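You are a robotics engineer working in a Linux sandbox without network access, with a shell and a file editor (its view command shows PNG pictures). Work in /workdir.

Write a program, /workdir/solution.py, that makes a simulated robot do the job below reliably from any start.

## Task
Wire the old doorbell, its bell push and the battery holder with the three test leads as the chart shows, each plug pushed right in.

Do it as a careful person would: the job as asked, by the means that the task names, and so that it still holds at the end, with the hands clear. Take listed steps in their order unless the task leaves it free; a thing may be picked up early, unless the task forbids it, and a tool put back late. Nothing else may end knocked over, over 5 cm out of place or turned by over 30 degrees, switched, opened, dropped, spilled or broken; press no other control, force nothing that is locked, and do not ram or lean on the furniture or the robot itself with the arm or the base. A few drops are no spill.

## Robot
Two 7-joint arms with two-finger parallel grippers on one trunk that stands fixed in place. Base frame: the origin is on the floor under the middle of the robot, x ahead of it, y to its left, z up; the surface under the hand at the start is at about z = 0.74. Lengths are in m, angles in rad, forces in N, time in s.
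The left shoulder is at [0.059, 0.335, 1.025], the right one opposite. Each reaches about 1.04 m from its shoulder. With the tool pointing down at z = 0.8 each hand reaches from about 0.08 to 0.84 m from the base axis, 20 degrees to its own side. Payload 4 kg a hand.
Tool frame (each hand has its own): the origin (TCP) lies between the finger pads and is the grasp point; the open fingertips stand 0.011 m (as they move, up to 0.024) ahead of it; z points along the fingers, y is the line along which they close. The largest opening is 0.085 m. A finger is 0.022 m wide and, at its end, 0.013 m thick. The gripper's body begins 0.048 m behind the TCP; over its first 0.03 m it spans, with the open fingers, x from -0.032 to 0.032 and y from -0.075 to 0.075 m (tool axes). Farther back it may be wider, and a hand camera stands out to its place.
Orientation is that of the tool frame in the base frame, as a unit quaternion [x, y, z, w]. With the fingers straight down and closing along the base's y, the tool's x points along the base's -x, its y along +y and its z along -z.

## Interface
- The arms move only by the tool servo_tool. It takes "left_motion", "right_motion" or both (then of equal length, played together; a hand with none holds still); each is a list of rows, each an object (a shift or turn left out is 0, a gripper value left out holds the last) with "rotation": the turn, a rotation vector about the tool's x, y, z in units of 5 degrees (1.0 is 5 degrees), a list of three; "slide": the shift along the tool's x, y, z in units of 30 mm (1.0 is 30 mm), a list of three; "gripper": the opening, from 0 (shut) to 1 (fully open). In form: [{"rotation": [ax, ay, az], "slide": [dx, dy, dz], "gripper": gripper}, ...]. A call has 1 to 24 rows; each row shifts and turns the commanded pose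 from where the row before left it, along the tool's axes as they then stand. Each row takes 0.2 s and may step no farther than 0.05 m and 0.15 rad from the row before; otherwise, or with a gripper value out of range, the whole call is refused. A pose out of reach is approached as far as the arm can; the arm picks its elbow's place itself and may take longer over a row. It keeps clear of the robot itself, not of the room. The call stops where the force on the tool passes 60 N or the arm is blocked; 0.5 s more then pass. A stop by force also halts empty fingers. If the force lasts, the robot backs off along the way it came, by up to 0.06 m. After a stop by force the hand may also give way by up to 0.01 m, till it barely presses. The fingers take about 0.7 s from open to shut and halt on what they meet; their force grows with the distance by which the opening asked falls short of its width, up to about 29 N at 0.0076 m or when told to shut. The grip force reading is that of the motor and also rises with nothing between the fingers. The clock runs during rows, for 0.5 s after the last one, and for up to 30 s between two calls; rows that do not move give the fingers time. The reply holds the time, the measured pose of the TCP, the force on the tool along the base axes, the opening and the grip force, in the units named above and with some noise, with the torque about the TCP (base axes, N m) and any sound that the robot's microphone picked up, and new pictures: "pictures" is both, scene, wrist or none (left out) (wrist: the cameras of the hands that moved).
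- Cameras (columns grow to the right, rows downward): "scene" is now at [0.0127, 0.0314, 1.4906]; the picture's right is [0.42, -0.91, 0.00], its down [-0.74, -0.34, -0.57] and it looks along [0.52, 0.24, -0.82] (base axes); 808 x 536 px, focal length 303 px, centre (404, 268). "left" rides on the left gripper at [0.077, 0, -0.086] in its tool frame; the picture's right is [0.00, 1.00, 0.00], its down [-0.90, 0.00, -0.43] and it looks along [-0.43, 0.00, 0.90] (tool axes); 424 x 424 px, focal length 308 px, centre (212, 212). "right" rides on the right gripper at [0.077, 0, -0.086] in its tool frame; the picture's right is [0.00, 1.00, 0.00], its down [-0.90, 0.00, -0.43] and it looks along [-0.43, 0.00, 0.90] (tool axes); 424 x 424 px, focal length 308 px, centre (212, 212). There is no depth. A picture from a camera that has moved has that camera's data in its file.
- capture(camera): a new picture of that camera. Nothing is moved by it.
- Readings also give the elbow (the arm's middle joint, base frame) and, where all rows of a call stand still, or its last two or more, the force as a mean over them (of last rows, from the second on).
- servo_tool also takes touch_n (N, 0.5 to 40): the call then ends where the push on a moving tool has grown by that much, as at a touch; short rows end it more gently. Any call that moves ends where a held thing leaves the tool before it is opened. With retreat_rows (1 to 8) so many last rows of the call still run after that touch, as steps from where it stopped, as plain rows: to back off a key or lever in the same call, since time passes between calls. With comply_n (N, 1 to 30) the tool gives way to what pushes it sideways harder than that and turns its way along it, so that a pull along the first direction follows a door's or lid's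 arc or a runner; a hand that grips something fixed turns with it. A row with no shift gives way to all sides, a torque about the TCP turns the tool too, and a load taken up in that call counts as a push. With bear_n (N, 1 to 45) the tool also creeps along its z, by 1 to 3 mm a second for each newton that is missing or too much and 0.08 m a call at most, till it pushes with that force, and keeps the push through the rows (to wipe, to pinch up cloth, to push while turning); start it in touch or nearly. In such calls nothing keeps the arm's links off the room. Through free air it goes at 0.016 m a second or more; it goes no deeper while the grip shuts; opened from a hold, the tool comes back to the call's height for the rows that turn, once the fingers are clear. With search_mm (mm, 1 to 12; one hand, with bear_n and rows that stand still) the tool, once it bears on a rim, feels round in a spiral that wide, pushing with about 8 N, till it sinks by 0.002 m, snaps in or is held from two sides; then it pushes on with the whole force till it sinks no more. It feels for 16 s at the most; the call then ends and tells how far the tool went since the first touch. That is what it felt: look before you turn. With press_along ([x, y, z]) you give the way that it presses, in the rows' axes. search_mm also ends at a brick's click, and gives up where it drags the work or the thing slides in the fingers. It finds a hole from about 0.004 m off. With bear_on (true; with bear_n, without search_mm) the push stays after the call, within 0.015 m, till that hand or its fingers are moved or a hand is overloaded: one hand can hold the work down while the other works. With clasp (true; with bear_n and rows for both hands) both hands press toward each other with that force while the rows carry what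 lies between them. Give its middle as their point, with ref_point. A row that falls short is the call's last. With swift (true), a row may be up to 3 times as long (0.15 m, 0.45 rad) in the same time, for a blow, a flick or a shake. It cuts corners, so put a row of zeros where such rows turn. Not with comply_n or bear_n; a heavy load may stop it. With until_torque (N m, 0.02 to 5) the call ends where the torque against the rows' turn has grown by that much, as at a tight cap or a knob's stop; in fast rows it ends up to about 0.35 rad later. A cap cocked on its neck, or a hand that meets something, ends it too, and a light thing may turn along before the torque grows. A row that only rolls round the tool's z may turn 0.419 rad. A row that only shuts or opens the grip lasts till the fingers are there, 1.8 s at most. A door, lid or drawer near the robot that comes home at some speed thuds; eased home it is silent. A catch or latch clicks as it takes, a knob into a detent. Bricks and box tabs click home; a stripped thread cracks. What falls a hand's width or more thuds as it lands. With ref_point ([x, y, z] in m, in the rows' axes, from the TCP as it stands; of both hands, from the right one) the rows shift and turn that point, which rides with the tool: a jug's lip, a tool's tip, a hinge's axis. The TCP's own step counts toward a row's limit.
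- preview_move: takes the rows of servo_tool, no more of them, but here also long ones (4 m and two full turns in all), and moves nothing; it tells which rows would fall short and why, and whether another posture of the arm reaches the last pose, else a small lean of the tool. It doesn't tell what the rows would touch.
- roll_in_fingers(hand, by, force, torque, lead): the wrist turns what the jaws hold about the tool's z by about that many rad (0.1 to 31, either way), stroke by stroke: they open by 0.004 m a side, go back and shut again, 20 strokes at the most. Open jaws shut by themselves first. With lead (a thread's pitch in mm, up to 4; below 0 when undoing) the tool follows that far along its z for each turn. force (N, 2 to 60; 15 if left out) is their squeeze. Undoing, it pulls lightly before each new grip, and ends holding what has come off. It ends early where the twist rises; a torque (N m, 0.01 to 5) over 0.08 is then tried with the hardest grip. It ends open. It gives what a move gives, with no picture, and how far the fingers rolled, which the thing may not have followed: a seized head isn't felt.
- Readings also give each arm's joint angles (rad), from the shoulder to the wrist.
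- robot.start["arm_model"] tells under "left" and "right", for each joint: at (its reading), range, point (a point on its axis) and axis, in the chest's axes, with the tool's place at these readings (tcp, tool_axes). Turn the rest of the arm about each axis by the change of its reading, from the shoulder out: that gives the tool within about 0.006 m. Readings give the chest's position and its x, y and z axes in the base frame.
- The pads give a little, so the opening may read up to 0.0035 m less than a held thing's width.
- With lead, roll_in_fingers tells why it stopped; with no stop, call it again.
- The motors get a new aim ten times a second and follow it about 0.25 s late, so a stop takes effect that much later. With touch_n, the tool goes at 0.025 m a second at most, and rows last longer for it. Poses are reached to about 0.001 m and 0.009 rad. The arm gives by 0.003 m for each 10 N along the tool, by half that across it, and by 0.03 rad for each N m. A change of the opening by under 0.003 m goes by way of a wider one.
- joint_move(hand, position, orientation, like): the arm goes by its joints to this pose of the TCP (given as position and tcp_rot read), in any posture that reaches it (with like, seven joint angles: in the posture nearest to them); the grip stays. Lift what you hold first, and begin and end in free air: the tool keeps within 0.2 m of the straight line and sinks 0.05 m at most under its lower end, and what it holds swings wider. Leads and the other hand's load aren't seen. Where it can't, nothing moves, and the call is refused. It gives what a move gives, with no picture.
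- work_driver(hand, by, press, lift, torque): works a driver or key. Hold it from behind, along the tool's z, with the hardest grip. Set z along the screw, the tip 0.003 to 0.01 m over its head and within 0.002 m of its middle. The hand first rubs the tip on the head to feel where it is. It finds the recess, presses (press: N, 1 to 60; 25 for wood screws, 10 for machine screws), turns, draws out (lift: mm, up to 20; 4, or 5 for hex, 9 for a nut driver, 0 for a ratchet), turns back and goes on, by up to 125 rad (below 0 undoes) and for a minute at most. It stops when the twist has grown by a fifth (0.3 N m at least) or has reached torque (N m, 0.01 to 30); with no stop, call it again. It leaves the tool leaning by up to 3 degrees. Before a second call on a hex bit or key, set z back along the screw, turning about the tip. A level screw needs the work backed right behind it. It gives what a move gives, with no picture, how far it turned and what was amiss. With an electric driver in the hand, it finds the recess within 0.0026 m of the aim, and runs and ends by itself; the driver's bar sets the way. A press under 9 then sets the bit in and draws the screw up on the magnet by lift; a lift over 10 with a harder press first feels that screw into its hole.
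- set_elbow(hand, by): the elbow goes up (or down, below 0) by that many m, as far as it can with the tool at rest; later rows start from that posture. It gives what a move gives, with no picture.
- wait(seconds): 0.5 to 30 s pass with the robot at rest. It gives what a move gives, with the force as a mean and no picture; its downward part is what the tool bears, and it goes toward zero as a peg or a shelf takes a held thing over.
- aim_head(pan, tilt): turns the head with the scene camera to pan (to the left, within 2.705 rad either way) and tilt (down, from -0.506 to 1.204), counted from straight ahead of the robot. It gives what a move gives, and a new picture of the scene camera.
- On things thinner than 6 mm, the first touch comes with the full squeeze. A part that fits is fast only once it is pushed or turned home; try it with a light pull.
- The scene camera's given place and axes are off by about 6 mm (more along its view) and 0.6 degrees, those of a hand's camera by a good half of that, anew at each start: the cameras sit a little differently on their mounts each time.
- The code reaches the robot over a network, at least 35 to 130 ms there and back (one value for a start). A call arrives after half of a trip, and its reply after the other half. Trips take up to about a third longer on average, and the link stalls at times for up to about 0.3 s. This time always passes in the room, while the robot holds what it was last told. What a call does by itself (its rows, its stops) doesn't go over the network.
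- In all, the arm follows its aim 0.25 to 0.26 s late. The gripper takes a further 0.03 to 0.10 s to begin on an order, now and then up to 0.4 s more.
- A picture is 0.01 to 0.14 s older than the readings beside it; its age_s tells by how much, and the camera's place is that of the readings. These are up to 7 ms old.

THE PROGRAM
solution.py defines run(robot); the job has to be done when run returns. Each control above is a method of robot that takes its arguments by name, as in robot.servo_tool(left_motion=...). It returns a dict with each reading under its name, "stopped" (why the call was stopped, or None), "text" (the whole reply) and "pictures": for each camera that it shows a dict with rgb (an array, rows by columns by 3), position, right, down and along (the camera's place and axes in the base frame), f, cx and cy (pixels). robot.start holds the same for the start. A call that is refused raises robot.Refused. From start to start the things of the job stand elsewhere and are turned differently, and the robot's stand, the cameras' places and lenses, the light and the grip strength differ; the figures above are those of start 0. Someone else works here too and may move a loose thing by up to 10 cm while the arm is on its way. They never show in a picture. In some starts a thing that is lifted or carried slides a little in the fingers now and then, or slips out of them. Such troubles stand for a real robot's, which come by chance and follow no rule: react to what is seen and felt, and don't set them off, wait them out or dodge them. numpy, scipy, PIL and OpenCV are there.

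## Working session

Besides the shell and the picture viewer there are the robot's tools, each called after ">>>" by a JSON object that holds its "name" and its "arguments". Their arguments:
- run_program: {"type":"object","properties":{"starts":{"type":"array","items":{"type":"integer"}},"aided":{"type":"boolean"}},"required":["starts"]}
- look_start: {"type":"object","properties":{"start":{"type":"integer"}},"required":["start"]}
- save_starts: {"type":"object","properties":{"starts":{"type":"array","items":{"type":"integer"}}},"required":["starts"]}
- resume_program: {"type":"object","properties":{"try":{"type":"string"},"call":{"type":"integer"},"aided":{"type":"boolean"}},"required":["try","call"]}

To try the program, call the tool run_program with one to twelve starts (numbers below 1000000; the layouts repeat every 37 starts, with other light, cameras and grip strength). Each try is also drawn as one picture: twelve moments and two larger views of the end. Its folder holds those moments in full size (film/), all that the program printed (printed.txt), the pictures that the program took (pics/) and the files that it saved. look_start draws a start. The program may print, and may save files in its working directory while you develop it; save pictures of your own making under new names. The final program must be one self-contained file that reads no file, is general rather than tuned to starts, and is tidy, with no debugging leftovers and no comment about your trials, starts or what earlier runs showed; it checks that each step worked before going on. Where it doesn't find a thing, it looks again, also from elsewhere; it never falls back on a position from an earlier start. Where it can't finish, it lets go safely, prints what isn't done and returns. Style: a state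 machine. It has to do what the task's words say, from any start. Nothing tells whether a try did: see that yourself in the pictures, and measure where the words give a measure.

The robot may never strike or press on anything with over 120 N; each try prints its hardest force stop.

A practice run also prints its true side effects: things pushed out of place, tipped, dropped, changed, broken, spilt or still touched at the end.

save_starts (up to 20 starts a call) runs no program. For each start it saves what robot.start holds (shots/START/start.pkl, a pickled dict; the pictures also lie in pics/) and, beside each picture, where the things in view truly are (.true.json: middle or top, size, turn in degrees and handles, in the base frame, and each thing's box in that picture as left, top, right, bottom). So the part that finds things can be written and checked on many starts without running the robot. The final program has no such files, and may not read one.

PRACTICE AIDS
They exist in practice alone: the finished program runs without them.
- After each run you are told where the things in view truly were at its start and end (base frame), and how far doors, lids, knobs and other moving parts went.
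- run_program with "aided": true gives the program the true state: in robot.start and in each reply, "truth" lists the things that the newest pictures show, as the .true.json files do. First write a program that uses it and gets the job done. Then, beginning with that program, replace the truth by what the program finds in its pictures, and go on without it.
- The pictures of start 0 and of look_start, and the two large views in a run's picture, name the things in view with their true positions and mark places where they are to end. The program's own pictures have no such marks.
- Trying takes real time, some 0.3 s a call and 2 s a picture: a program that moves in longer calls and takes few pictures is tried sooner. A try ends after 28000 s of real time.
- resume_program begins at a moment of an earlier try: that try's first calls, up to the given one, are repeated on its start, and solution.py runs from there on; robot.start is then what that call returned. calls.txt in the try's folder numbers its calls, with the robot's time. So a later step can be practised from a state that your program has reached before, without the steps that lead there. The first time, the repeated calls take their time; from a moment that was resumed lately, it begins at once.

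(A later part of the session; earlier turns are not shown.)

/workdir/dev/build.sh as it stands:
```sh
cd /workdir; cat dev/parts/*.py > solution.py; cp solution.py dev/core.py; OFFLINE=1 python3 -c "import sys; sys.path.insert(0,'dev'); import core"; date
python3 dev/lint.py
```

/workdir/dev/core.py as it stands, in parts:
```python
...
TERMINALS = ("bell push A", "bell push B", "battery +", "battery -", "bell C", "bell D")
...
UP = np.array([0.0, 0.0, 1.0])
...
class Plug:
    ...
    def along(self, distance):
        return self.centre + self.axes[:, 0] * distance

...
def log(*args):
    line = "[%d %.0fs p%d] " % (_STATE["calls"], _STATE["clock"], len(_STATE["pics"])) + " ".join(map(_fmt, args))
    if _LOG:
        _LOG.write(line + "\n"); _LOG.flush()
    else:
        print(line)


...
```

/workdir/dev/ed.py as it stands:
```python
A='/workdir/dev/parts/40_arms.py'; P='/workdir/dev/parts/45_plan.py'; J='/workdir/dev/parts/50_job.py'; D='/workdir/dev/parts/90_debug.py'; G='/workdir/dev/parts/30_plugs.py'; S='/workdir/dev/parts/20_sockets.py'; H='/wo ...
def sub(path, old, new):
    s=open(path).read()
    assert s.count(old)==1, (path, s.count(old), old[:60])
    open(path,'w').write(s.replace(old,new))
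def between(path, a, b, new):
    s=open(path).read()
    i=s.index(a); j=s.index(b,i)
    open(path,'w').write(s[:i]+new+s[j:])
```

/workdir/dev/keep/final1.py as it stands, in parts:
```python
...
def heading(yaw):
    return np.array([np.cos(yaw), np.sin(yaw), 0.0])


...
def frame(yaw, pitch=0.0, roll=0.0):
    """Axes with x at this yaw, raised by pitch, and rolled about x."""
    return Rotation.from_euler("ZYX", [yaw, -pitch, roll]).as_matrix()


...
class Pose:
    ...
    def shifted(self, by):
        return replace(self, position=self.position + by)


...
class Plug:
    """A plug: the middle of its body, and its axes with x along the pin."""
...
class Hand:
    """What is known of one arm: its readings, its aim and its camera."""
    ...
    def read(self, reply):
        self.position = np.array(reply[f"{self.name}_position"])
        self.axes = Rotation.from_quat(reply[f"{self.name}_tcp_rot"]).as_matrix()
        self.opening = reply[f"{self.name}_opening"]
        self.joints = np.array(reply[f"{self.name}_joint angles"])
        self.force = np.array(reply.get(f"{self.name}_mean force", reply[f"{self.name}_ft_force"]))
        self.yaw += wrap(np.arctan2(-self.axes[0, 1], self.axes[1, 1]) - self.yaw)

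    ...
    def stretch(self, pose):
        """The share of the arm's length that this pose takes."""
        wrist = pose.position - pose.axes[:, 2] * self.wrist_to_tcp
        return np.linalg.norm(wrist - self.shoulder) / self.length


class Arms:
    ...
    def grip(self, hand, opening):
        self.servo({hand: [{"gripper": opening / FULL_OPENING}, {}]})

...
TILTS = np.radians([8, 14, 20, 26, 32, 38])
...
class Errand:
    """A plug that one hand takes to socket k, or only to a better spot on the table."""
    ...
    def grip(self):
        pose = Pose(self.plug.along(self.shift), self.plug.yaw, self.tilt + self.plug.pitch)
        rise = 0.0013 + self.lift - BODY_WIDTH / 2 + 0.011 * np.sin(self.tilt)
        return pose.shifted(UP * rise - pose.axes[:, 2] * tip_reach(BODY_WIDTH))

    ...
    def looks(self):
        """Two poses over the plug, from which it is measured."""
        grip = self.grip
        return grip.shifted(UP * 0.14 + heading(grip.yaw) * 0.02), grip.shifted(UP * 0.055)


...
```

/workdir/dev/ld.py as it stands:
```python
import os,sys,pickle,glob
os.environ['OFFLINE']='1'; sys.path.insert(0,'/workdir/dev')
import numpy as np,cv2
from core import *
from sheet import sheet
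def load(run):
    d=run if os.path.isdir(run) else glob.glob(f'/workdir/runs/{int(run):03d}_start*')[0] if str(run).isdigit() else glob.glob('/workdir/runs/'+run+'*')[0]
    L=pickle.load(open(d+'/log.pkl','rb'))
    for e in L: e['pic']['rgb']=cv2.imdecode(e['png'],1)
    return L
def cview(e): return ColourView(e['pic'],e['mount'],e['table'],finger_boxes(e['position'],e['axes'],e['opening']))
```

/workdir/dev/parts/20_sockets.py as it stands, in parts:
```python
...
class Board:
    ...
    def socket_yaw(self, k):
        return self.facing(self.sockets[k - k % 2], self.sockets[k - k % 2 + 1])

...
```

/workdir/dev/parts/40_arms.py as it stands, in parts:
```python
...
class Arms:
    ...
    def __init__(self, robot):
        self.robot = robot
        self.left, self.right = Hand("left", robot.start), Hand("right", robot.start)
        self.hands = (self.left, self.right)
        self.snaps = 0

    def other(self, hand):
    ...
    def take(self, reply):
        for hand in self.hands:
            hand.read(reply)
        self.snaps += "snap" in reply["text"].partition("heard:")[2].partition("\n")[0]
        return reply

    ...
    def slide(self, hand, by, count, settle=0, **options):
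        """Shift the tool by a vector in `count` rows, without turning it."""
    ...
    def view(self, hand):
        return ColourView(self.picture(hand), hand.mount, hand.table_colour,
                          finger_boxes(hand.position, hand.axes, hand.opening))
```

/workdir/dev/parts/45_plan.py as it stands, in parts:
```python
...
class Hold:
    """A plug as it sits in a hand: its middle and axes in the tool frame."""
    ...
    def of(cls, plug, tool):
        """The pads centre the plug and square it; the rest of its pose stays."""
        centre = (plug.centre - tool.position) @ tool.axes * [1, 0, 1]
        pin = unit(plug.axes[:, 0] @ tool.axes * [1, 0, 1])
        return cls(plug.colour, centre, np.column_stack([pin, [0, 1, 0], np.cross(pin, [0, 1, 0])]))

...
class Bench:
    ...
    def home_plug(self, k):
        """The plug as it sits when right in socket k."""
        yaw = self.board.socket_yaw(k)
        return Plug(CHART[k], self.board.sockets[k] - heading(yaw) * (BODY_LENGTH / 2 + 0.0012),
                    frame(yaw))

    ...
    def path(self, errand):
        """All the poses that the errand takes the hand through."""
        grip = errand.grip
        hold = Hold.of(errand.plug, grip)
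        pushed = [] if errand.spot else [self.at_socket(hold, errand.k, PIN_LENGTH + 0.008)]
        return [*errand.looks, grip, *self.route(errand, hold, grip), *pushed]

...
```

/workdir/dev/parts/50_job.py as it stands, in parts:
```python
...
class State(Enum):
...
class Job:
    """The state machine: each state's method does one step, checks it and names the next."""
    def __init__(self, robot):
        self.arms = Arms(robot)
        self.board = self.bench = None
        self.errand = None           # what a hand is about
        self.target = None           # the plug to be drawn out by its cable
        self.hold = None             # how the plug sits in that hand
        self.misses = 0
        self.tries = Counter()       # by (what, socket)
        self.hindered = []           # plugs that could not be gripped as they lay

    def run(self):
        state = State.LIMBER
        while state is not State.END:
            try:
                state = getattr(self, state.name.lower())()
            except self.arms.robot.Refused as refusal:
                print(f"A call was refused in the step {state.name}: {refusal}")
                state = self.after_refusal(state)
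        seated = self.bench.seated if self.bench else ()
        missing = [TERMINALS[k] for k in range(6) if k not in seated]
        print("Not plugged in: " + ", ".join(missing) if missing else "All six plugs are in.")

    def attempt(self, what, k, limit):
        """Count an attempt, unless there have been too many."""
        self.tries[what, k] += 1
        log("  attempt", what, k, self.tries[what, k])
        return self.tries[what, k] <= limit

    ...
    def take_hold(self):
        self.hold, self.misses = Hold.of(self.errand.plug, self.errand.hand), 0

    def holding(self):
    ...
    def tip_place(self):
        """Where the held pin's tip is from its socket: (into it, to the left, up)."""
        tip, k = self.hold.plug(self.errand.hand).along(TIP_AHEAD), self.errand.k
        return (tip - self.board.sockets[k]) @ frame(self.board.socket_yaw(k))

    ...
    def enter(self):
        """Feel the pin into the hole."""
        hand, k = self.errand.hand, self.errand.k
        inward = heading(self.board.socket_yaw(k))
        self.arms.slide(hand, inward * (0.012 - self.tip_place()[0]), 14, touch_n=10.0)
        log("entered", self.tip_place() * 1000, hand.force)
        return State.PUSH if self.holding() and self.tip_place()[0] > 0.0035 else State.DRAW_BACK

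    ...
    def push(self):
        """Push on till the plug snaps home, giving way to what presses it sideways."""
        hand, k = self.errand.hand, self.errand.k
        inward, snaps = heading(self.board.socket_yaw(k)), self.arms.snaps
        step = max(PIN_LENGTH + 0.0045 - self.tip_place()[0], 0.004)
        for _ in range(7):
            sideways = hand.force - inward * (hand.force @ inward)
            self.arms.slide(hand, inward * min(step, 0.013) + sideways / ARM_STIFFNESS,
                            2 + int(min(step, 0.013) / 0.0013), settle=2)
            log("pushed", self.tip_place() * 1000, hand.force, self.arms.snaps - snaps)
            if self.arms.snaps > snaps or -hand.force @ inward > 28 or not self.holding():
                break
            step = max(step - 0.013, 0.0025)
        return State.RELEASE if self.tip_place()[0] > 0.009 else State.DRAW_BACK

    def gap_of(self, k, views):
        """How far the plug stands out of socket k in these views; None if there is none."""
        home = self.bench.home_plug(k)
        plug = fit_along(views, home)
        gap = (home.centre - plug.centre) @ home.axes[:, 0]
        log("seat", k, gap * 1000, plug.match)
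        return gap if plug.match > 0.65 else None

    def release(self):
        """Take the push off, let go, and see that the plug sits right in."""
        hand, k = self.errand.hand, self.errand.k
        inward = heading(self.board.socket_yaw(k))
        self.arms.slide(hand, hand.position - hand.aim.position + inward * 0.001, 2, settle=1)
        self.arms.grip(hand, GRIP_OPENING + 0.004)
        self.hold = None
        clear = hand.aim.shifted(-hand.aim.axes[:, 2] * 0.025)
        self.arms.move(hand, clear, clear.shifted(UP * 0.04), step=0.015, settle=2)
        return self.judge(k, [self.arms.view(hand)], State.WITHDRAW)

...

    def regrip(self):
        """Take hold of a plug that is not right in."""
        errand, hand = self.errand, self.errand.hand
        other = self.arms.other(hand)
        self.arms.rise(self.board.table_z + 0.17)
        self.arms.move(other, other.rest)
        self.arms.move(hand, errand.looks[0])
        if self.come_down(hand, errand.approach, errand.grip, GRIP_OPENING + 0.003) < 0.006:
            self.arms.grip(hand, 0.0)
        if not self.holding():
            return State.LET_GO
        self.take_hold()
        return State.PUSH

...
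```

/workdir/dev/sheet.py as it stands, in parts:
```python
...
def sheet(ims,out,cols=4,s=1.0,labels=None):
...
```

>>> {"name": "run_program", "arguments": {"starts": [4446,8888,13329,22210,31091,48112,59213,92514,148015,259016,518018,851020], "aided": false}}

```text
start 4446: the program ran to its end; ended at 458 s after 271 calls; force stops 0; side effects: none; picture: runs/021_start4446/film.png
truly, at the start (base frame, m): red test lead middle [0.491, 0.043, 0.744]; red test plug middle [0.599, 0.067, 0.747], turned -110.0 degrees; red test plug middle [0.558, -0.046, 0.747], turned -111.0 degrees; blue test lead middle [0.465, 0.167, 0.744]; blue test plug middle [0.556, 0.228, 0.747], turned -89.0 degrees; blue test plug middle [0.56, 0.108, 0.747], turned -90.0 degrees; yellow test lead middle [0.532, 0.0, 0.742]; yellow test plug middle [0.651, 0.25, 0.747], turned -87.0 degrees; yellow test plug middle [0.679, -0.234, 0.747], turned -87.0 degrees
truly, at the end (base frame, m): red test lead middle [0.621, 0.215, 0.765]; red test plug middle [0.713, 0.283, 0.776], turned -90.0 degrees; red test plug middle [0.711, 0.147, 0.776], turned -90.0 degrees; blue test lead middle [0.622, 0.025, 0.766]; blue test plug middle [0.712, 0.093, 0.776], turned -90.0 degrees; blue test plug middle [0.712, -0.043, 0.776], turned -90.0 degrees; yellow test lead middle [0.564, 0.099, 0.75]; yellow test plug middle [0.713, 0.337, 0.776], turned -90.0 degrees; yellow test plug middle [0.712, -0.097, 0.776], turned -90.0 degrees
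All six plugs are in.

start 8888: the program ran to its end; ended at 410 s after 224 calls; force stops 0; side effects: none; picture: runs/021_start8888/film.png
truly, at the start (base frame, m): red test lead middle [0.39, 0.027, 0.743]; red test plug middle [0.497, 0.047, 0.747], turned -113.0 degrees; red test plug middle [0.455, -0.065, 0.747], turned -115.0 degrees; blue test lead middle [0.333, 0.125, 0.745]; blue test plug middle [0.397, 0.216, 0.747], turned -67.0 degrees; blue test plug middle [0.441, 0.104, 0.747], turned -68.0 degrees; yellow test lead middle [0.374, 0.091, 0.743]; yellow test plug middle [0.496, 0.34, 0.747], turned -87.0 degrees; yellow test plug middle [0.521, -0.144, 0.747], turned -89.0 degrees
truly, at the end (base frame, m): red test lead middle [0.471, 0.165, 0.765]; red test plug middle [0.563, 0.233, 0.776], turned -90.0 degrees; red test plug middle [0.562, 0.097, 0.776], turned -90.0 degrees; blue test lead middle [0.473, -0.028, 0.764]; blue test plug middle [0.562, 0.043, 0.776], turned -91.0 degrees; blue test plug middle [0.562, -0.093, 0.776], turned -90.0 degrees; yellow test lead middle [0.408, 0.061, 0.751]; yellow test plug middle [0.562, 0.287, 0.776], turned -90.0 degrees; yellow test plug middle [0.562, -0.147, 0.776], turned -90.0 degrees
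All six plugs are in.

start 13329: the program ran to its end; ended at 362 s after 200 calls; force stops 0; side effects: none; picture: runs/021_start13329/film.png
truly, at the start (base frame, m): red test lead middle [0.518, -0.046, 0.743]; red test plug middle [0.61, 0.016, 0.747], turned -89.0 degrees; red test plug middle [0.613, -0.104, 0.747], turned -89.0 degrees; blue test lead middle [0.593, 0.197, 0.743]; blue test plug middle [0.678, 0.268, 0.747], turned -83.0 degrees; blue test plug middle [0.692, 0.148, 0.747], turned -83.0 degrees; yellow test lead middle [0.46, 0.044, 0.742]; yellow test plug middle [0.607, 0.279, 0.747], turned -93.0 degrees; yellow test plug middle [0.579, -0.206, 0.747], turned -93.0 degrees
truly, at the end (base frame, m): red test lead middle [0.621, 0.165, 0.765]; red test plug middle [0.713, 0.233, 0.776], turned -90.0 degrees; red test plug middle [0.712, 0.097, 0.776], turned -90.0 degrees; blue test lead middle [0.622, -0.025, 0.765]; blue test plug middle [0.712, 0.043, 0.776], turned -90.0 degrees; blue test plug middle [0.712, -0.093, 0.776], turned -90.0 degrees; yellow test lead middle [0.56, 0.069, 0.751]; yellow test plug middle [0.713, 0.287, 0.776], turned -90.0 degrees; yellow test plug middle [0.712, -0.147, 0.776], turned -90.0 degrees
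All six plugs are in.

start 22210: the program ran to its end; ended at 335 s after 179 calls; force stops 0; side effects: none; picture: runs/021_start22210/film.png
truly, at the start (base frame, m): red test lead middle [0.507, 0.022, 0.743]; red test plug middle [0.604, 0.084, 0.747], turned -93.0 degrees; red test plug middle [0.597, -0.036, 0.747], turned -93.0 degrees; blue test lead middle [0.437, 0.18, 0.745]; blue test plug middle [0.544, 0.207, 0.747], turned -108.0 degrees; blue test plug middle [0.506, 0.094, 0.747], turned -109.0 degrees; yellow test lead middle [0.462, 0.126, 0.742]; yellow test plug middle [0.572, 0.38, 0.747], turned -84.0 degrees; yellow test plug middle [0.609, -0.104, 0.747], turned -86.0 degrees
truly, at the end (base frame, m): red test lead middle [0.571, 0.158, 0.765]; red test plug middle [0.663, 0.233, 0.776], turned -90.0 degrees; red test plug middle [0.663, 0.097, 0.776], turned -90.0 degrees; blue test lead middle [0.572, -0.026, 0.765]; blue test plug middle [0.662, 0.043, 0.776], turned -90.0 degrees; blue test plug middle [0.662, -0.093, 0.776], turned -90.0 degrees; yellow test lead middle [0.513, 0.085, 0.751]; yellow test plug middle [0.663, 0.287, 0.776], turned -90.0 degrees; yellow test plug middle [0.662, -0.147, 0.776], turned -90.0 degrees
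All six plugs are in.

start 31091: the program ran to its end; ended at 338 s after 182 calls; force stops 0; side effects: none; picture: runs/021_start31091/film.png
truly, at the start (base frame, m): red test lead middle [0.433, -0.172, 0.743]; red test plug middle [0.544, -0.17, 0.747], turned -122.0 degrees; red test plug middle [0.481, -0.272, 0.747], turned -122.0 degrees; blue test lead middle [0.447, -0.01, 0.743]; blue test plug middle [0.549, 0.033, 0.747], turned -100.0 degrees; blue test plug middle [0.528, -0.085, 0.747], turned -100.0 degrees; yellow test lead middle [0.424, 0.014, 0.743]; yellow test plug middle [0.533, 0.268, 0.747], turned -84.0 degrees; yellow test plug middle [0.58, -0.214, 0.747], turned -85.0 degrees; wiring chart middle [0.838, -0.08, 0.873], turned -91.0 degrees
truly, at the end (base frame, m): red test lead middle [0.521, 0.015, 0.765]; red test plug middle [0.612, 0.083, 0.776], turned -90.0 degrees; red test plug middle [0.612, -0.053, 0.776], turned -90.0 degrees; blue test lead middle [0.522, -0.175, 0.765]; blue test plug middle [0.612, -0.107, 0.776], turned -90.0 degrees; blue test plug middle [0.612, -0.243, 0.776], turned -90.0 degrees; yellow test lead middle [0.46, -0.075, 0.751]; yellow test plug middle [0.612, 0.137, 0.776], turned -90.0 degrees; yellow test plug middle [0.612, -0.297, 0.776], turned -90.0 degrees
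All six plugs are in.

start 48112: the program ran to its end; ended at 303 s after 175 calls; force stops 0; side effects: none; picture: runs/021_start48112/film.png
truly, at the start (base frame, m): red test lead middle [0.548, 0.015, 0.743]; red test plug middle [0.636, 0.082, 0.747], turned -85.0 degrees; red test plug middle [0.646, -0.038, 0.747], turned -85.0 degrees; blue test lead middle [0.488, 0.069, 0.744]; blue test plug middle [0.573, 0.139, 0.747], turned -84.0 degrees; blue test plug middle [0.586, 0.019, 0.747], turned -84.0 degrees; yellow test lead middle [0.467, 0.09, 0.742]; yellow test plug middle [0.649, 0.299, 0.747], turned -102.0 degrees; yellow test plug middle [0.547, -0.175, 0.747], turned -102.0 degrees
truly, at the end (base frame, m): red test lead middle [0.571, 0.115, 0.764]; red test plug middle [0.662, 0.183, 0.776], turned -90.0 degrees; red test plug middle [0.662, 0.047, 0.776], turned -90.0 degrees; blue test lead middle [0.572, -0.075, 0.765]; blue test plug middle [0.662, -0.007, 0.776], turned -90.0 degrees; blue test plug middle [0.662, -0.143, 0.776], turned -90.0 degrees; yellow test lead middle [0.507, 0.03, 0.751]; yellow test plug middle [0.663, 0.237, 0.776], turned -90.0 degrees; yellow test plug middle [0.662, -0.197, 0.776], turned -90.0 degrees
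All six plugs are in.

start 59213: the program ran to its end; ended at 374 s after 211 calls; force stops 0; side effects: none; picture: runs/021_start59213/film.png
truly, at the start (base frame, m): red test lead middle [0.577, -0.072, 0.743]; red test plug middle [0.687, -0.06, 0.747], turned -117.0 degrees; red test plug middle [0.633, -0.167, 0.747], turned -117.0 degrees; blue test lead middle [0.503, 0.153, 0.743]; blue test plug middle [0.599, 0.208, 0.747], turned -94.0 degrees; blue test plug middle [0.592, 0.088, 0.747], turned -93.0 degrees; yellow test lead middle [0.469, 0.088, 0.742]; yellow test plug middle [0.66, 0.289, 0.747], turned -104.0 degrees; yellow test plug middle [0.54, -0.181, 0.747], turned -104.0 degrees
truly, at the end (base frame, m): red test lead middle [0.622, 0.113, 0.762]; red test plug middle [0.713, 0.183, 0.776], turned -90.0 degrees; red test plug middle [0.712, 0.047, 0.776], turned -90.0 degrees; blue test lead middle [0.622, -0.075, 0.765]; blue test plug middle [0.712, -0.007, 0.776], turned -90.0 degrees; blue test plug middle [0.712, -0.143, 0.776], turned -90.0 degrees; yellow test lead middle [0.562, 0.034, 0.75]; yellow test plug middle [0.713, 0.237, 0.776], turned -90.0 degrees; yellow test plug middle [0.712, -0.197, 0.776], turned -90.0 degrees
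All six plugs are in.

start 92514: the program ran to its end; ended at 350 s after 194 calls; force stops 0; side effects: none; picture: runs/021_start92514/film.png
truly, at the start (base frame, m): red test lead middle [0.336, -0.171, 0.745]; red test plug middle [0.418, -0.098, 0.747], turned -81.0 degrees; red test plug middle [0.437, -0.216, 0.747], turned -81.0 degrees; blue test lead middle [0.388, 0.104, 0.745]; blue test plug middle [0.5, 0.109, 0.747], turned -120.0 degrees; blue test plug middle [0.438, 0.011, 0.747], turned -116.0 degrees; yellow test lead middle [0.385, -0.028, 0.742]; yellow test plug middle [0.531, 0.206, 0.747], turned -93.0 degrees; yellow test plug middle [0.505, -0.278, 0.747], turned -93.0 degrees
truly, at the end (base frame, m): red test lead middle [0.471, 0.015, 0.765]; red test plug middle [0.562, 0.083, 0.776], turned -90.0 degrees; red test plug middle [0.562, -0.053, 0.776], turned -90.0 degrees; blue test lead middle [0.472, -0.175, 0.765]; blue test plug middle [0.562, -0.107, 0.776], turned -90.0 degrees; blue test plug middle [0.562, -0.243, 0.776], turned -90.0 degrees; yellow test lead middle [0.415, -0.064, 0.75]; yellow test plug middle [0.563, 0.137, 0.776], turned -90.0 degrees; yellow test plug middle [0.562, -0.297, 0.776], turned -90.0 degrees
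All six plugs are in.

start 148015: the program ran to its end; ended at 350 s after 195 calls; force stops 0; side effects: none; picture: runs/021_start148015/film.png
truly, at the start (base frame, m): red test lead middle [0.56, -0.125, 0.743]; red test plug middle [0.633, -0.042, 0.747], turned -74.0 degrees; red test plug middle [0.666, -0.158, 0.747], turned -74.0 degrees; blue test lead middle [0.518, 0.123, 0.744]; blue test plug middle [0.626, 0.152, 0.747], turned -106.0 degrees; blue test plug middle [0.587, 0.039, 0.747], turned -107.0 degrees; yellow test lead middle [0.503, 0.025, 0.743]; yellow test plug middle [0.686, 0.235, 0.747], turned -101.0 degrees; yellow test plug middle [0.59, -0.241, 0.747], turned -102.0 degrees
truly, at the end (base frame, m): red test lead middle [0.621, 0.115, 0.765]; red test plug middle [0.713, 0.183, 0.776], turned -90.0 degrees; red test plug middle [0.712, 0.047, 0.776], turned -90.0 degrees; blue test lead middle [0.624, -0.075, 0.758]; blue test plug middle [0.712, -0.007, 0.776], turned -90.0 degrees; blue test plug middle [0.712, -0.143, 0.776], turned -90.0 degrees; yellow test lead middle [0.589, 0.027, 0.751]; yellow test plug middle [0.713, 0.237, 0.776], turned -90.0 degrees; yellow test plug middle [0.712, -0.197, 0.776], turned -90.0 degrees
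All six plugs are in.

start 259016: the program ran to its end; ended at 408 s after 220 calls; force stops 0; side effects: none; picture: runs/021_start259016/film.png
truly, at the start (base frame, m): red test lead middle [0.474, -0.173, 0.745]; red test plug middle [0.581, -0.145, 0.747], turned -108.0 degrees; red test plug middle [0.545, -0.258, 0.747], turned -107.0 degrees; blue test lead middle [0.515, 0.037, 0.743]; blue test plug middle [0.588, 0.119, 0.747], turned -74.0 degrees; blue test plug middle [0.62, 0.004, 0.747], turned -74.0 degrees; yellow test lead middle [0.502, -0.208, 0.743]; yellow test plug middle [0.588, 0.056, 0.747], turned -80.0 degrees; yellow test plug middle [0.679, -0.421, 0.747], turned -79.0 degrees; wiring chart middle [0.878, -0.157, 0.873], turned -82.0 degrees
truly, at the end (base frame, m): red test lead middle [0.571, 0.015, 0.765]; red test plug middle [0.662, 0.083, 0.776], turned -90.0 degrees; red test plug middle [0.662, -0.053, 0.776], turned -90.0 degrees; blue test lead middle [0.573, -0.175, 0.761]; blue test plug middle [0.662, -0.107, 0.776], turned -90.0 degrees; blue test plug middle [0.662, -0.243, 0.776], turned -90.0 degrees; yellow test lead middle [0.54, -0.069, 0.753]; yellow test plug middle [0.663, 0.137, 0.776], turned -90.0 degrees; yellow test plug middle [0.662, -0.297, 0.776], turned -90.0 degrees
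All six plugs are in.

start 518018: the program ran to its end; ended at 515 s after 275 calls; force stops 0; side effects: none; picture: runs/021_start518018/film.png
truly, at the start (base frame, m): red test lead middle [0.467, -0.164, 0.743]; red test plug middle [0.566, -0.116, 0.747], turned -97.0 degrees; red test plug middle [0.552, -0.236, 0.747], turned -97.0 degrees; blue test lead middle [0.48, 0.007, 0.743]; blue test plug middle [0.584, 0.041, 0.747], turned -105.0 degrees; blue test plug middle [0.554, -0.075, 0.747], turned -105.0 degrees; yellow test lead middle [0.378, -0.111, 0.742]; yellow test plug middle [0.476, 0.148, 0.747], turned -82.0 degrees; yellow test plug middle [0.544, -0.333, 0.747], turned -82.0 degrees
truly, at the end (base frame, m): red test lead middle [0.522, 0.016, 0.765]; red test plug middle [0.612, 0.083, 0.776], turned -90.0 degrees; red test plug middle [0.612, -0.053, 0.776], turned -90.0 degrees; blue test lead middle [0.522, -0.176, 0.765]; blue test plug middle [0.612, -0.107, 0.776], turned -90.0 degrees; blue test plug middle [0.612, -0.243, 0.776], turned -90.0 degrees; yellow test lead middle [0.46, -0.094, 0.751]; yellow test plug middle [0.612, 0.137, 0.776], turned -90.0 degrees; yellow test plug middle [0.612, -0.297, 0.776], turned -90.0 degrees
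All six plugs are in.

start 851020: the program ran to its end; ended at 330 s after 191 calls; force stops 0; side effects: none; picture: runs/021_start851020/film.png
truly, at the start (base frame, m): red test lead middle [0.414, -0.093, 0.744]; red test plug middle [0.468, 0.008, 0.747], turned -60.0 degrees; red test plug middle [0.522, -0.1, 0.747], turned -59.0 degrees; blue test lead middle [0.469, 0.167, 0.743]; blue test plug middle [0.564, 0.222, 0.747], turned -93.0 degrees; blue test plug middle [0.558, 0.102, 0.747], turned -93.0 degrees; yellow test lead middle [0.443, 0.045, 0.742]; yellow test plug middle [0.562, 0.294, 0.747], turned -87.0 degrees; yellow test plug middle [0.59, -0.19, 0.747], turned -88.0 degrees
truly, at the end (base frame, m): red test lead middle [0.521, 0.165, 0.765]; red test plug middle [0.612, 0.233, 0.776], turned -90.0 degrees; red test plug middle [0.612, 0.097, 0.776], turned -90.0 degrees; blue test lead middle [0.522, -0.025, 0.765]; blue test plug middle [0.612, 0.043, 0.776], turned -90.0 degrees; blue test plug middle [0.612, -0.093, 0.776], turned -90.0 degrees; yellow test lead middle [0.464, 0.057, 0.751]; yellow test plug middle [0.613, 0.287, 0.776], turned -90.0 degrees; yellow test plug middle [0.612, -0.147, 0.776], turned -90.0 degrees
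All six plugs are in.
```

```bash
cd /workdir && ls runs/021_start4446/pics/*.png | tail -32 | xargs -n1 basename | tr '\n' ' '; cat runs/021_start4446/pics/$(ls runs/021_start4446/pics | grep json | tail -1); echo; tail -150 runs/021_start4446/calls.txt | awk '{printf "%s:%s:%s ", $1,$2,substr($4,1,3)}'; echo; grep -h "seat" runs/01[5-9]_*/log.txt | grep -v attempt | awk '{print $6}' | python3 -c "
import sys,numpy as np
v=np.array([float(x) for x in sys.stdin]); print(len(v), np.percentile(v,[0,1,5,25,50,75,95,99,100]).round(2)); print(np.sort(v)[-20:])"; cat dev/sheet.py
```

```text
136_left.png 146_left.png 149_left.png 150_right.png 160_right.png 162_right.png 178_left.png 179_right.png 183_left.png 185_left.png 193_left.png 202_left.png 211_left.png 216_left.png 221_left.png 227_left.png 242_left.png 245_left.png 246_right.png 250_left.png 252_left.png 261_left.png 271_left.png 275_left.png 276_right.png 279_left.png 281_left.png 288_left.png 297_left.png 300_left.png 303_left.png 307_right.png {"position": [0.6054, -0.0675, 0.95], "right": [-0.0095, 1.0, -0.0002], "down": [0.8356, 0.0081, 0.5493], "along": [0.5493, 0.005, -0.8356], "f": 308.3, "cx": 212.0, "cy": 212.0, "age_s": 0.053}
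122:229.4:ser 123:229.5:cap 124:229.6:cap 125:232.3:pre 126:232.4:pre 127:232.4:pre 128:232.5:pre 129:232.6:pre 130:232.6:pre 131:232.8:pre 132:236.0:ser 133:236.0:cap 134:237.7:ser 135:237.8:cap 136:240.8:ser 137:241.8:ser 138:242.7:ser 139:244.3:ser 140:246.7:ser 141:248.0:ser 142:251.8:ser 143:252.6:ser 144:254.3:ser 145:255.5:ser 146:257.1:ser 147:258.2:ser 148:260.6:joi 149:262.8:ser 150:262.9:cap 151:262.9:cap 152:265.3:pre 153:267.8:ser 154:267.9:cap 155:269.6:ser 156:269.6:cap 157:272.5:ser 158:273.5:ser 159:275.1:ser 160:277.4:ser 161:278.6:ser 162:285.4:ser 163:285.5:cap 164:287.2:ser 165:288.2:ser 166:289.2:ser 167:290.1:ser 168:291.1:ser 169:292.1:ser 170:294.5:ser 171:296.1:ser 172:296.1:cap 173:297.8:ser 174:298.8:ser 175:299.7:ser 176:300.7:ser 177:301.6:ser 178:304.0:ser 179:305.6:ser 180:305.6:cap 181:307.2:ser 182:308.1:ser 183:310.6:ser 184:312.2:ser 185:312.3:cap 186:313.8:ser 187:316.4:ser 188:318.0:ser 189:318.1:cap 190:319.6:ser 191:320.6:ser 192:321.5:ser 193:323.8:ser 194:325.4:ser 195:325.5:cap 196:327.3:ser 197:328.2:ser 198:329.2:ser 199:330.2:ser 200:331.1:ser 201:332.1:ser 202:335.5:ser 203:338.8:ser 204:340.4:ser 205:341.9:ser 206:343.1:ser 207:344.3:ser 208:346.2:ser 209:346.3:cap 210:347.2:ser 211:349.8:ser 212:349.9:cap 213:350.0:cap 214:351.4:pre 215:353.9:ser 216:354.0:cap 217:355.8:ser 218:355.9:cap 219:358.6:ser 220:359.5:ser 221:361.1:ser 222:363.4:ser 223:364.8:ser 224:383.1:ser 225:387.1:ser 226:387.2:cap 227:388.9:ser 228:389.9:ser 229:390.8:ser 230:391.8:ser 231:395.1:ser 232:398.5:ser 233:399.7:ser 234:401.2:ser 235:403.2:ser 236:403.3:cap 237:404.2:ser 238:407.1:ser 239:407.2:cap 240:407.3:cap 241:409.3:pre 242:411.8:ser 243:411.9:cap 244:413.6:ser 245:413.6:cap 246:416.3:ser 247:417.9:ser 248:420.0:ser 249:421.2:ser 250:428.6:ser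 251:428.6:cap 252:430.3:ser 253:431.2:ser 254:432.2:ser 255:435.6:ser 256:438.9:ser 257:440.1:ser 258:441.2:ser 259:443.2:ser 260:443.3:cap 261:444.2:ser 262:446.4:ser 263:446.4:cap 264:447.5:ser 265:449.6:ser 266:449.7:cap 267:450.9:ser 268:454.1:ser 269:454.1:cap 270:455.2:ser 271:457.9:ser 
725 [-5.07 -1.77 -1.05 -0.44 -0.13  0.17  0.61  0.94  1.24]
[0.7073 0.7268 0.731  0.7382 0.757  0.7759 0.8032 0.8078 0.8291 0.84
 0.844  0.8727 0.9627 1.007  1.009  1.017  1.055  1.057  1.109  1.238 ]
import sys,pickle,numpy as np,cv2,glob
def sheet(ims,out,cols=4,s=1.0,labels=None):
    H=max(i.shape[0] for i in ims);W=max(i.shape[1] for i in ims)
    o=[]
    for k,i in enumerate(ims):
        c=np.zeros((H,W,3),np.uint8);c[:i.shape[0],:i.shape[1]]=i
        c=cv2.resize(c,None,fx=s,fy=s,interpolation=cv2.INTER_CUBIC)
        cv2.putText(c,str(k if labels is None else labels[k]),(5,20),0,0.6,(255,0,255),2); o.append(c)
    while len(o)%cols:o.append(o[0]*0)
    cv2.imwrite(out,np.vstack([np.hstack(o[i:i+cols]) for i in range(0,len(o),cols)])[:,:,::-1])
```

```bash
cd /workdir && cat > dev/pp.py <<'EOF'
import sys,cv2,glob
sys.path.insert(0,'/workdir/dev')
from sheet import sheet
run,names=sys.argv[1],sys.argv[2].split(',')
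s=float(sys.argv[3]); cols=int(sys.argv[4])
crop=[int(a) for a in sys.argv[5].split(',')] if len(sys.argv)>5 else None
ims=[cv2.imread(glob.glob(f'/workdir/runs/{run}/pics/{int(n):03d}_*.png')[0])[:,:,::-1] for n in names]
if crop: ims=[i[crop[1]:crop[3],crop[0]:crop[2]] for i in ims]
sheet(ims,'/workdir/view/a.png',cols,s,names)
EOF
python3 dev/pp.py 021_start4446 185,193,202,211,216,221,227,242,261,271,297,303 0.95 4
```

```text
(no output)
```

View /workdir/view/a.png

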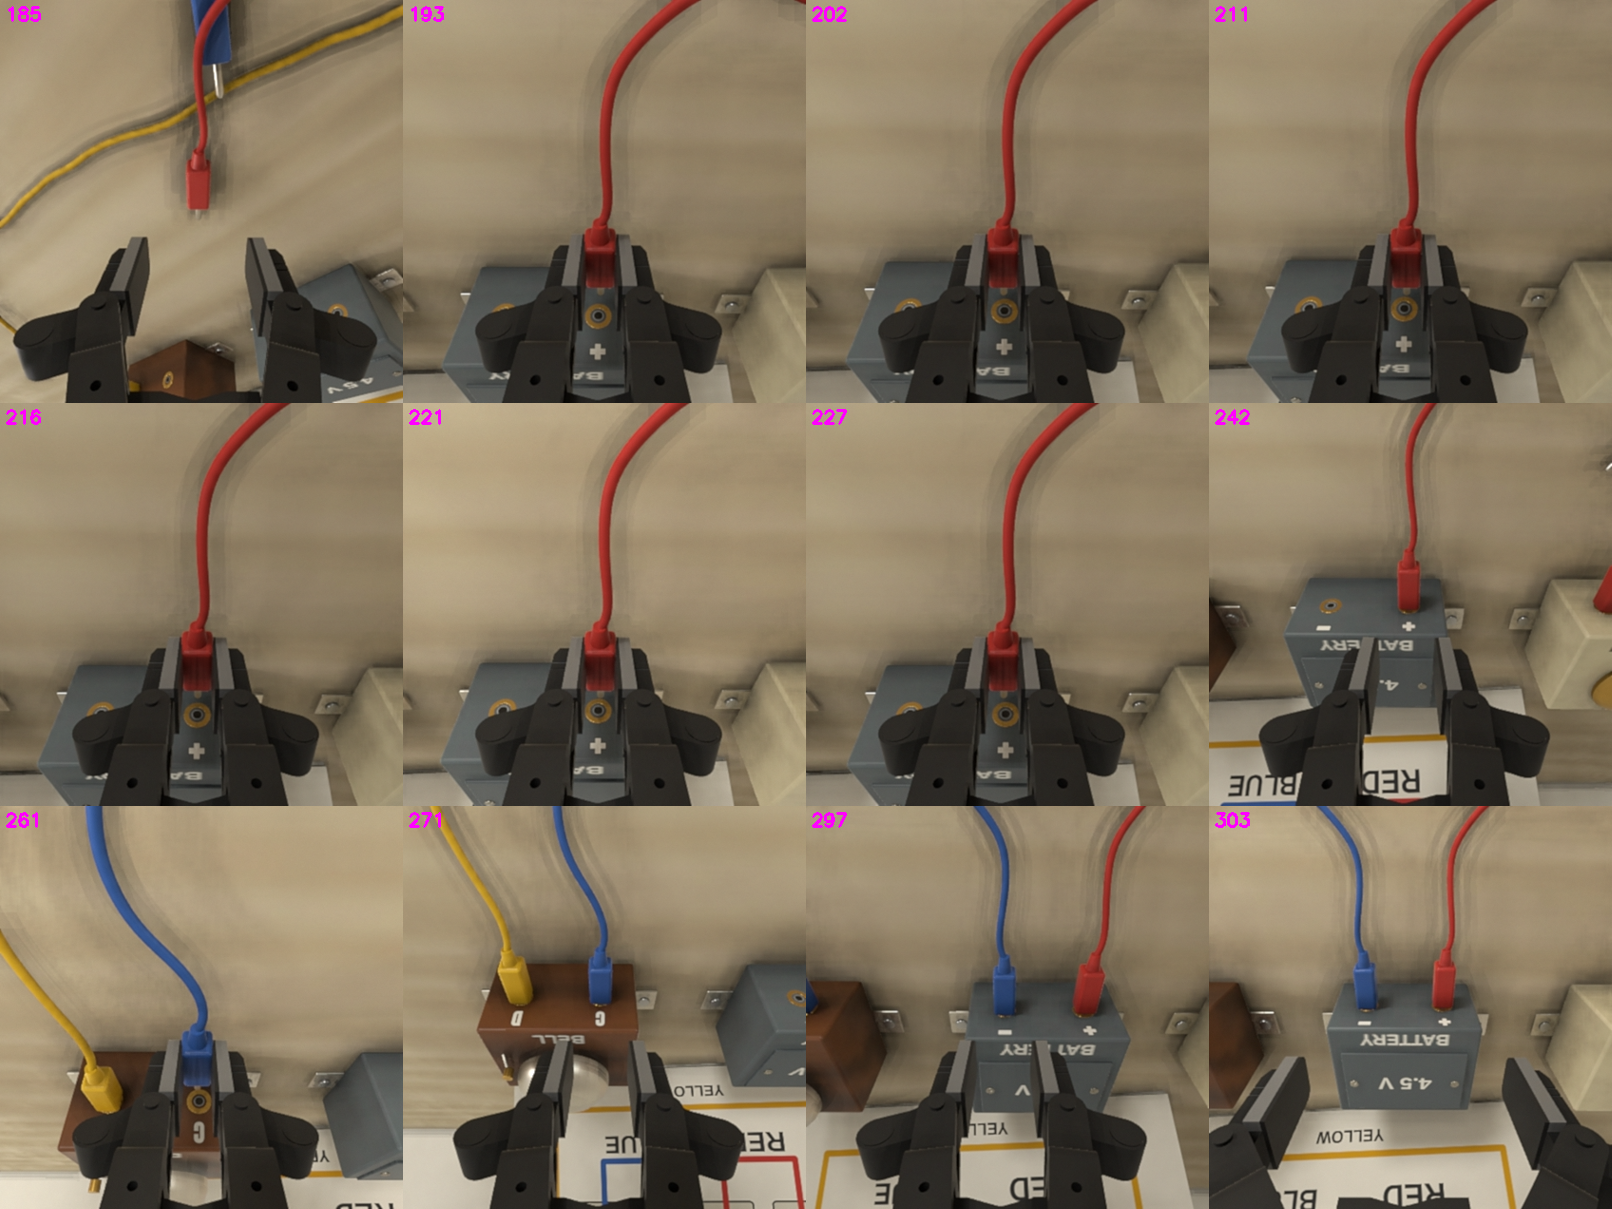

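```bash
cd /workdir && cat > solution.py <<'EOF'
import numpy as np
from scipy.spatial.transform import Rotation
def show(tag, r):
    print(tag, r["left_position"], r.get("left_mean force", r["left_ft_force"]), r["left_wrist_torque"], r.get("heard"), r.get("stopped"))
def run(robot):
    r = robot.start
    show("start", r)
    R = Rotation.from_quat(r["left_tcp_rot"]).as_matrix()
    for i in range(3):
        r = robot.servo_tool(left_motion=[{"slide": (np.array([0.0006, 0, 0]) @ R / 0.03).tolist()}] * 2 + [{}] * 2)
        show("push", r)
EOF
```

```text
(no output)
```

>>> {"name": "resume_program", "arguments": {"try": "runs/021_start4446", "call": 205}}

```text
start 4446: the program ran to its end; ended at 347 s after 3 calls; force stops 0; side effects: red lead b is still touched; picture: runs/022_start4446/film.png
truly, at the start (base frame, m): red test lead middle [0.491, 0.043, 0.744]; red test plug middle [0.599, 0.067, 0.747], turned -110.0 degrees; red test plug middle [0.558, -0.046, 0.747], turned -111.0 degrees; blue test lead middle [0.465, 0.167, 0.744]; blue test plug middle [0.556, 0.228, 0.747], turned -89.0 degrees; blue test plug middle [0.56, 0.108, 0.747], turned -90.0 degrees; yellow test lead middle [0.532, 0.0, 0.742]; yellow test plug middle [0.651, 0.25, 0.747], turned -87.0 degrees; yellow test plug middle [0.679, -0.234, 0.747], turned -87.0 degrees
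truly, at the end (base frame, m): red test lead middle [0.621, 0.215, 0.771]; red test plug middle [0.713, 0.283, 0.776], turned -90.0 degrees; red test plug middle [0.712, 0.147, 0.778], turned -90.0 degrees; blue test lead middle [0.5, 0.295, 0.743]; blue test plug middle [0.619, 0.276, 0.747], turned -126.0 degrees; blue test plug middle [0.523, 0.197, 0.747], turned -127.0 degrees; yellow test lead middle [0.566, 0.091, 0.749]; yellow test plug middle [0.713, 0.337, 0.776], turned -90.0 degrees; yellow test plug middle [0.712, -0.097, 0.776], turned -90.0 degrees; wiring chart middle [0.975, 0.068, 0.873], turned -85.0 degrees
start [0.6947, 0.1468, 0.7992] [-31.65, 3.88, 4.7] [0.1, 0.18, 0.11] None None
push [0.6957, 0.1468, 0.799] [-32.44, 3.26, 4.72] [0.05, 0.14, 0.08] None None
push [0.6967, 0.1468, 0.7987] [-30.97, 3.66, 4.41] [0.06, 0.06, 0.11] None None
push [0.6979, 0.1467, 0.7984] [-32.88, 3.8, 4.43] [0.08, 0.11, 0.16] snap None
```

```bash
cd /workdir && cp dev/keep/final1.py solution.py && python3 - <<'EOF'
import glob,re
n=0;bad=[];forces=[];rg=[]
for f in sorted(glob.glob('runs/01[3-9]_*/log.txt')):
    L=open(f).read().split('\n')
    for i,l in enumerate(L):
        if ' pushed ' in l and ' pushed ' not in L[i+1]:
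            n+=1
            if l.strip().endswith(' 0'): bad.append((f,l,L[i+1]))
            else: forces.append(float(re.findall(r'\[([^\]]*)\]',l)[2].split()[0]))
        if 'attempt push' in l: rg.append((f,l))
print(n,len(bad)); 
for b in bad: print(b)
import numpy as np
print(np.percentile(forces,[0,1,10,50,90,100])); print(rg)
EOF
cat dev/keep/95_inject.py; cd dev; python3 - <<'EOF'
from ld import *
import pickle,glob
f=sorted(glob.glob('/workdir/shots/*/start.pkl'))[0]
st=pickle.load(open(f,'rb'))
hs=[Hand('left',st),Hand('right',st)]
for tilt in TILTS[1:5]:
    worst=0
    for x in (0.57,0.72):
        for y in np.arange(-0.32,0.36,0.01):
            p=Plug('red',np.array([x-0.0162,y,0.776]),frame(0))
            worst=max(worst,min(h.stretch(Errand(p,0,h,tilt,-0.002).looks[0]) for h in hs),min(h.stretch(Errand(p,0,h,tilt,-0.002).grip.shifted(heading(0)*0.008)) for h in hs))
    print(np.degrees(tilt),worst)
EOF
```

```text
373 2
('runs/014_start13/log.txt', '[147 260s p47] pushed [5.8 1.1 -1.1] [-34.4 -10.2 9.0] 0', '[149 262s p48] sight [-3.5 6.5 -1.1] 0.9252')
('runs/014_start13/log.txt', '[155 275s p48] pushed [16.7 0.0 1.5] [-29.9 -11.8 8.8] 0', '[159 280s p49] seat 2 5.231 0.9116')
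[-24.1  -20.66 -17.7  -14.5  -11.7   -7.8 ]
[('runs/014_start13/log.txt', '[159 280s p49]   attempt push 2 1')]


# ---- development only: drop the plug at a random point of the carry
_rng = np.random.default_rng()
_carry, _drops = Job.carry, [0]


def _carry2(self):
    errand, hand = self.errand, self.errand.hand
    if _drops[0] < 3 and _rng.random() < 0.45:
        _drops[0] += 1
        poses = hand.steps(self.bench.route(errand, self.hold, hand.aim), 0.02, ROW_TURN)
        n = int(_rng.integers(1, len(poses) + 1))
        self.arms.move(hand, *poses[:n], step=0.03, touch_n=8.0)
        self.arms.grip(hand, 0.03)
        self.arms.grip(hand, 0.0)
        log("INJECT", n, len(poses), round(hand.opening, 4))
        if poses[n:]:
            self.arms.move(hand, *poses[n:], step=0.03, touch_n=8.0)
        self.hindered.clear()
        return State.LET_GO if not self.holding() else State.ALIGN if errand.spot is None else State.SET_DOWN
    return _carry(self)


Job.carry = _carry2
14.0 0.9582861241116977
20.0 0.9173149222033634
26.0 0.8769094636544119
32.0 0.8376063414600506
```

```bash
cd /workdir/dev && cat > tidy2.py <<'EOF'
from ed import *
sub(A, '''        self.snaps = 0
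''', '''        self.snapped = False         # whether a snap has been heard since this was reset
''')
sub(A, '''        self.snaps += "snap" in''', '''        self.snapped |= "snap" in''')
sub(J, '''        self.hindered = []           # plugs that could not be gripped as they lay
''', '''        self.hindered = []           # plugs that could not be gripped as they lay
        self.not_home = set()        # sockets whose plug has yet to snap home
''')
sub(J, '''        missing = [TERMINALS[k] for k in range(6) if k not in seated]
        print("Not plugged in: " + ", ".join(missing) if missing else "All six plugs are in.")
''', '''        missing = [TERMINALS[k] for k in range(6) if k not in seated or k in self.not_home]
        print("No plug right in at: " + ", ".join(missing) if missing
              else "All six plugs are right in.")
''')
sub(J, '''        self.hold, self.misses = Hold.of(self.errand.plug, self.errand.hand), 0
''', '''        self.hold = Hold.of(self.errand.plug, self.errand.hand)
        self.misses, self.arms.snapped = 0, False
''')
sub(J, '''        inward, snaps = heading(self.board.socket_yaw(k)), self.arms.snaps
''', '''        inward = heading(self.board.socket_yaw(k))
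''')
sub(J, '''hand.force, self.arms.snaps - snaps)''', '''hand.force, int(self.arms.snapped))''')
sub(J, '''            if self.arms.snaps > snaps or''', '''            if self.arms.snapped or''')
between(J, '''        return self.judge(k, [self.arms.view(hand)], State.WITHDRAW)''', '''    def regrip(self):''',
'''        if self.arms.snapped:
            self.not_home.discard(k)
        else:
            self.not_home.add(k)
        return self.judge(k, [self.arms.view(hand)], State.WITHDRAW)

    def judge(self, k, views, otherwise):
        """Note whether socket k has its plug; one that is not home is gripped anew and pushed."""
        gap = self.gap_of(k, views)
        if gap is None:
            self.bench.seated.discard(k)
            return otherwise
        self.bench.seated.add(k)
        if gap > 0.002:
            self.not_home.add(k)
        if k not in self.not_home or not self.attempt("push", k, 4):
            return otherwise
        home = self.bench.home_plug(k)
        plug = replace(home, centre=home.along(-gap))
        self.errand = min((Errand(plug, k, hand, TILTS[2], -0.002) for hand in self.arms.hands),
                          key=lambda errand: errand.hand.stretch(errand.grip))
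        return State.REGRIP

''')
EOF
python3 tidy2.py && cat > parts/95_inject.py <<'EOF'


# ---- development only: stop the first push short, off centre
_rng = np.random.default_rng()
_push, _done = Job.push, Counter()


def _push2(self):
    hand, k = self.errand.hand, self.errand.k
    _done[k] += 1
    if _done[k] == 1 and _rng.random() < 0.8:
        inward = heading(self.board.socket_yaw(k))
        by = _rng.uniform(0.003, 0.0095)
        self.arms.slide(hand, inward * by + UP * _rng.uniform(-0.002, 0.002), 8, settle=2)
        log("INJECT", k, self.tip_place() * 1000, hand.force, self.arms.snapped)
        return State.RELEASE
    return _push(self)


Job.push = _push2
EOF
sh build.sh
```

```text
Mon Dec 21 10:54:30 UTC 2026
unused: []
unused members: []
```

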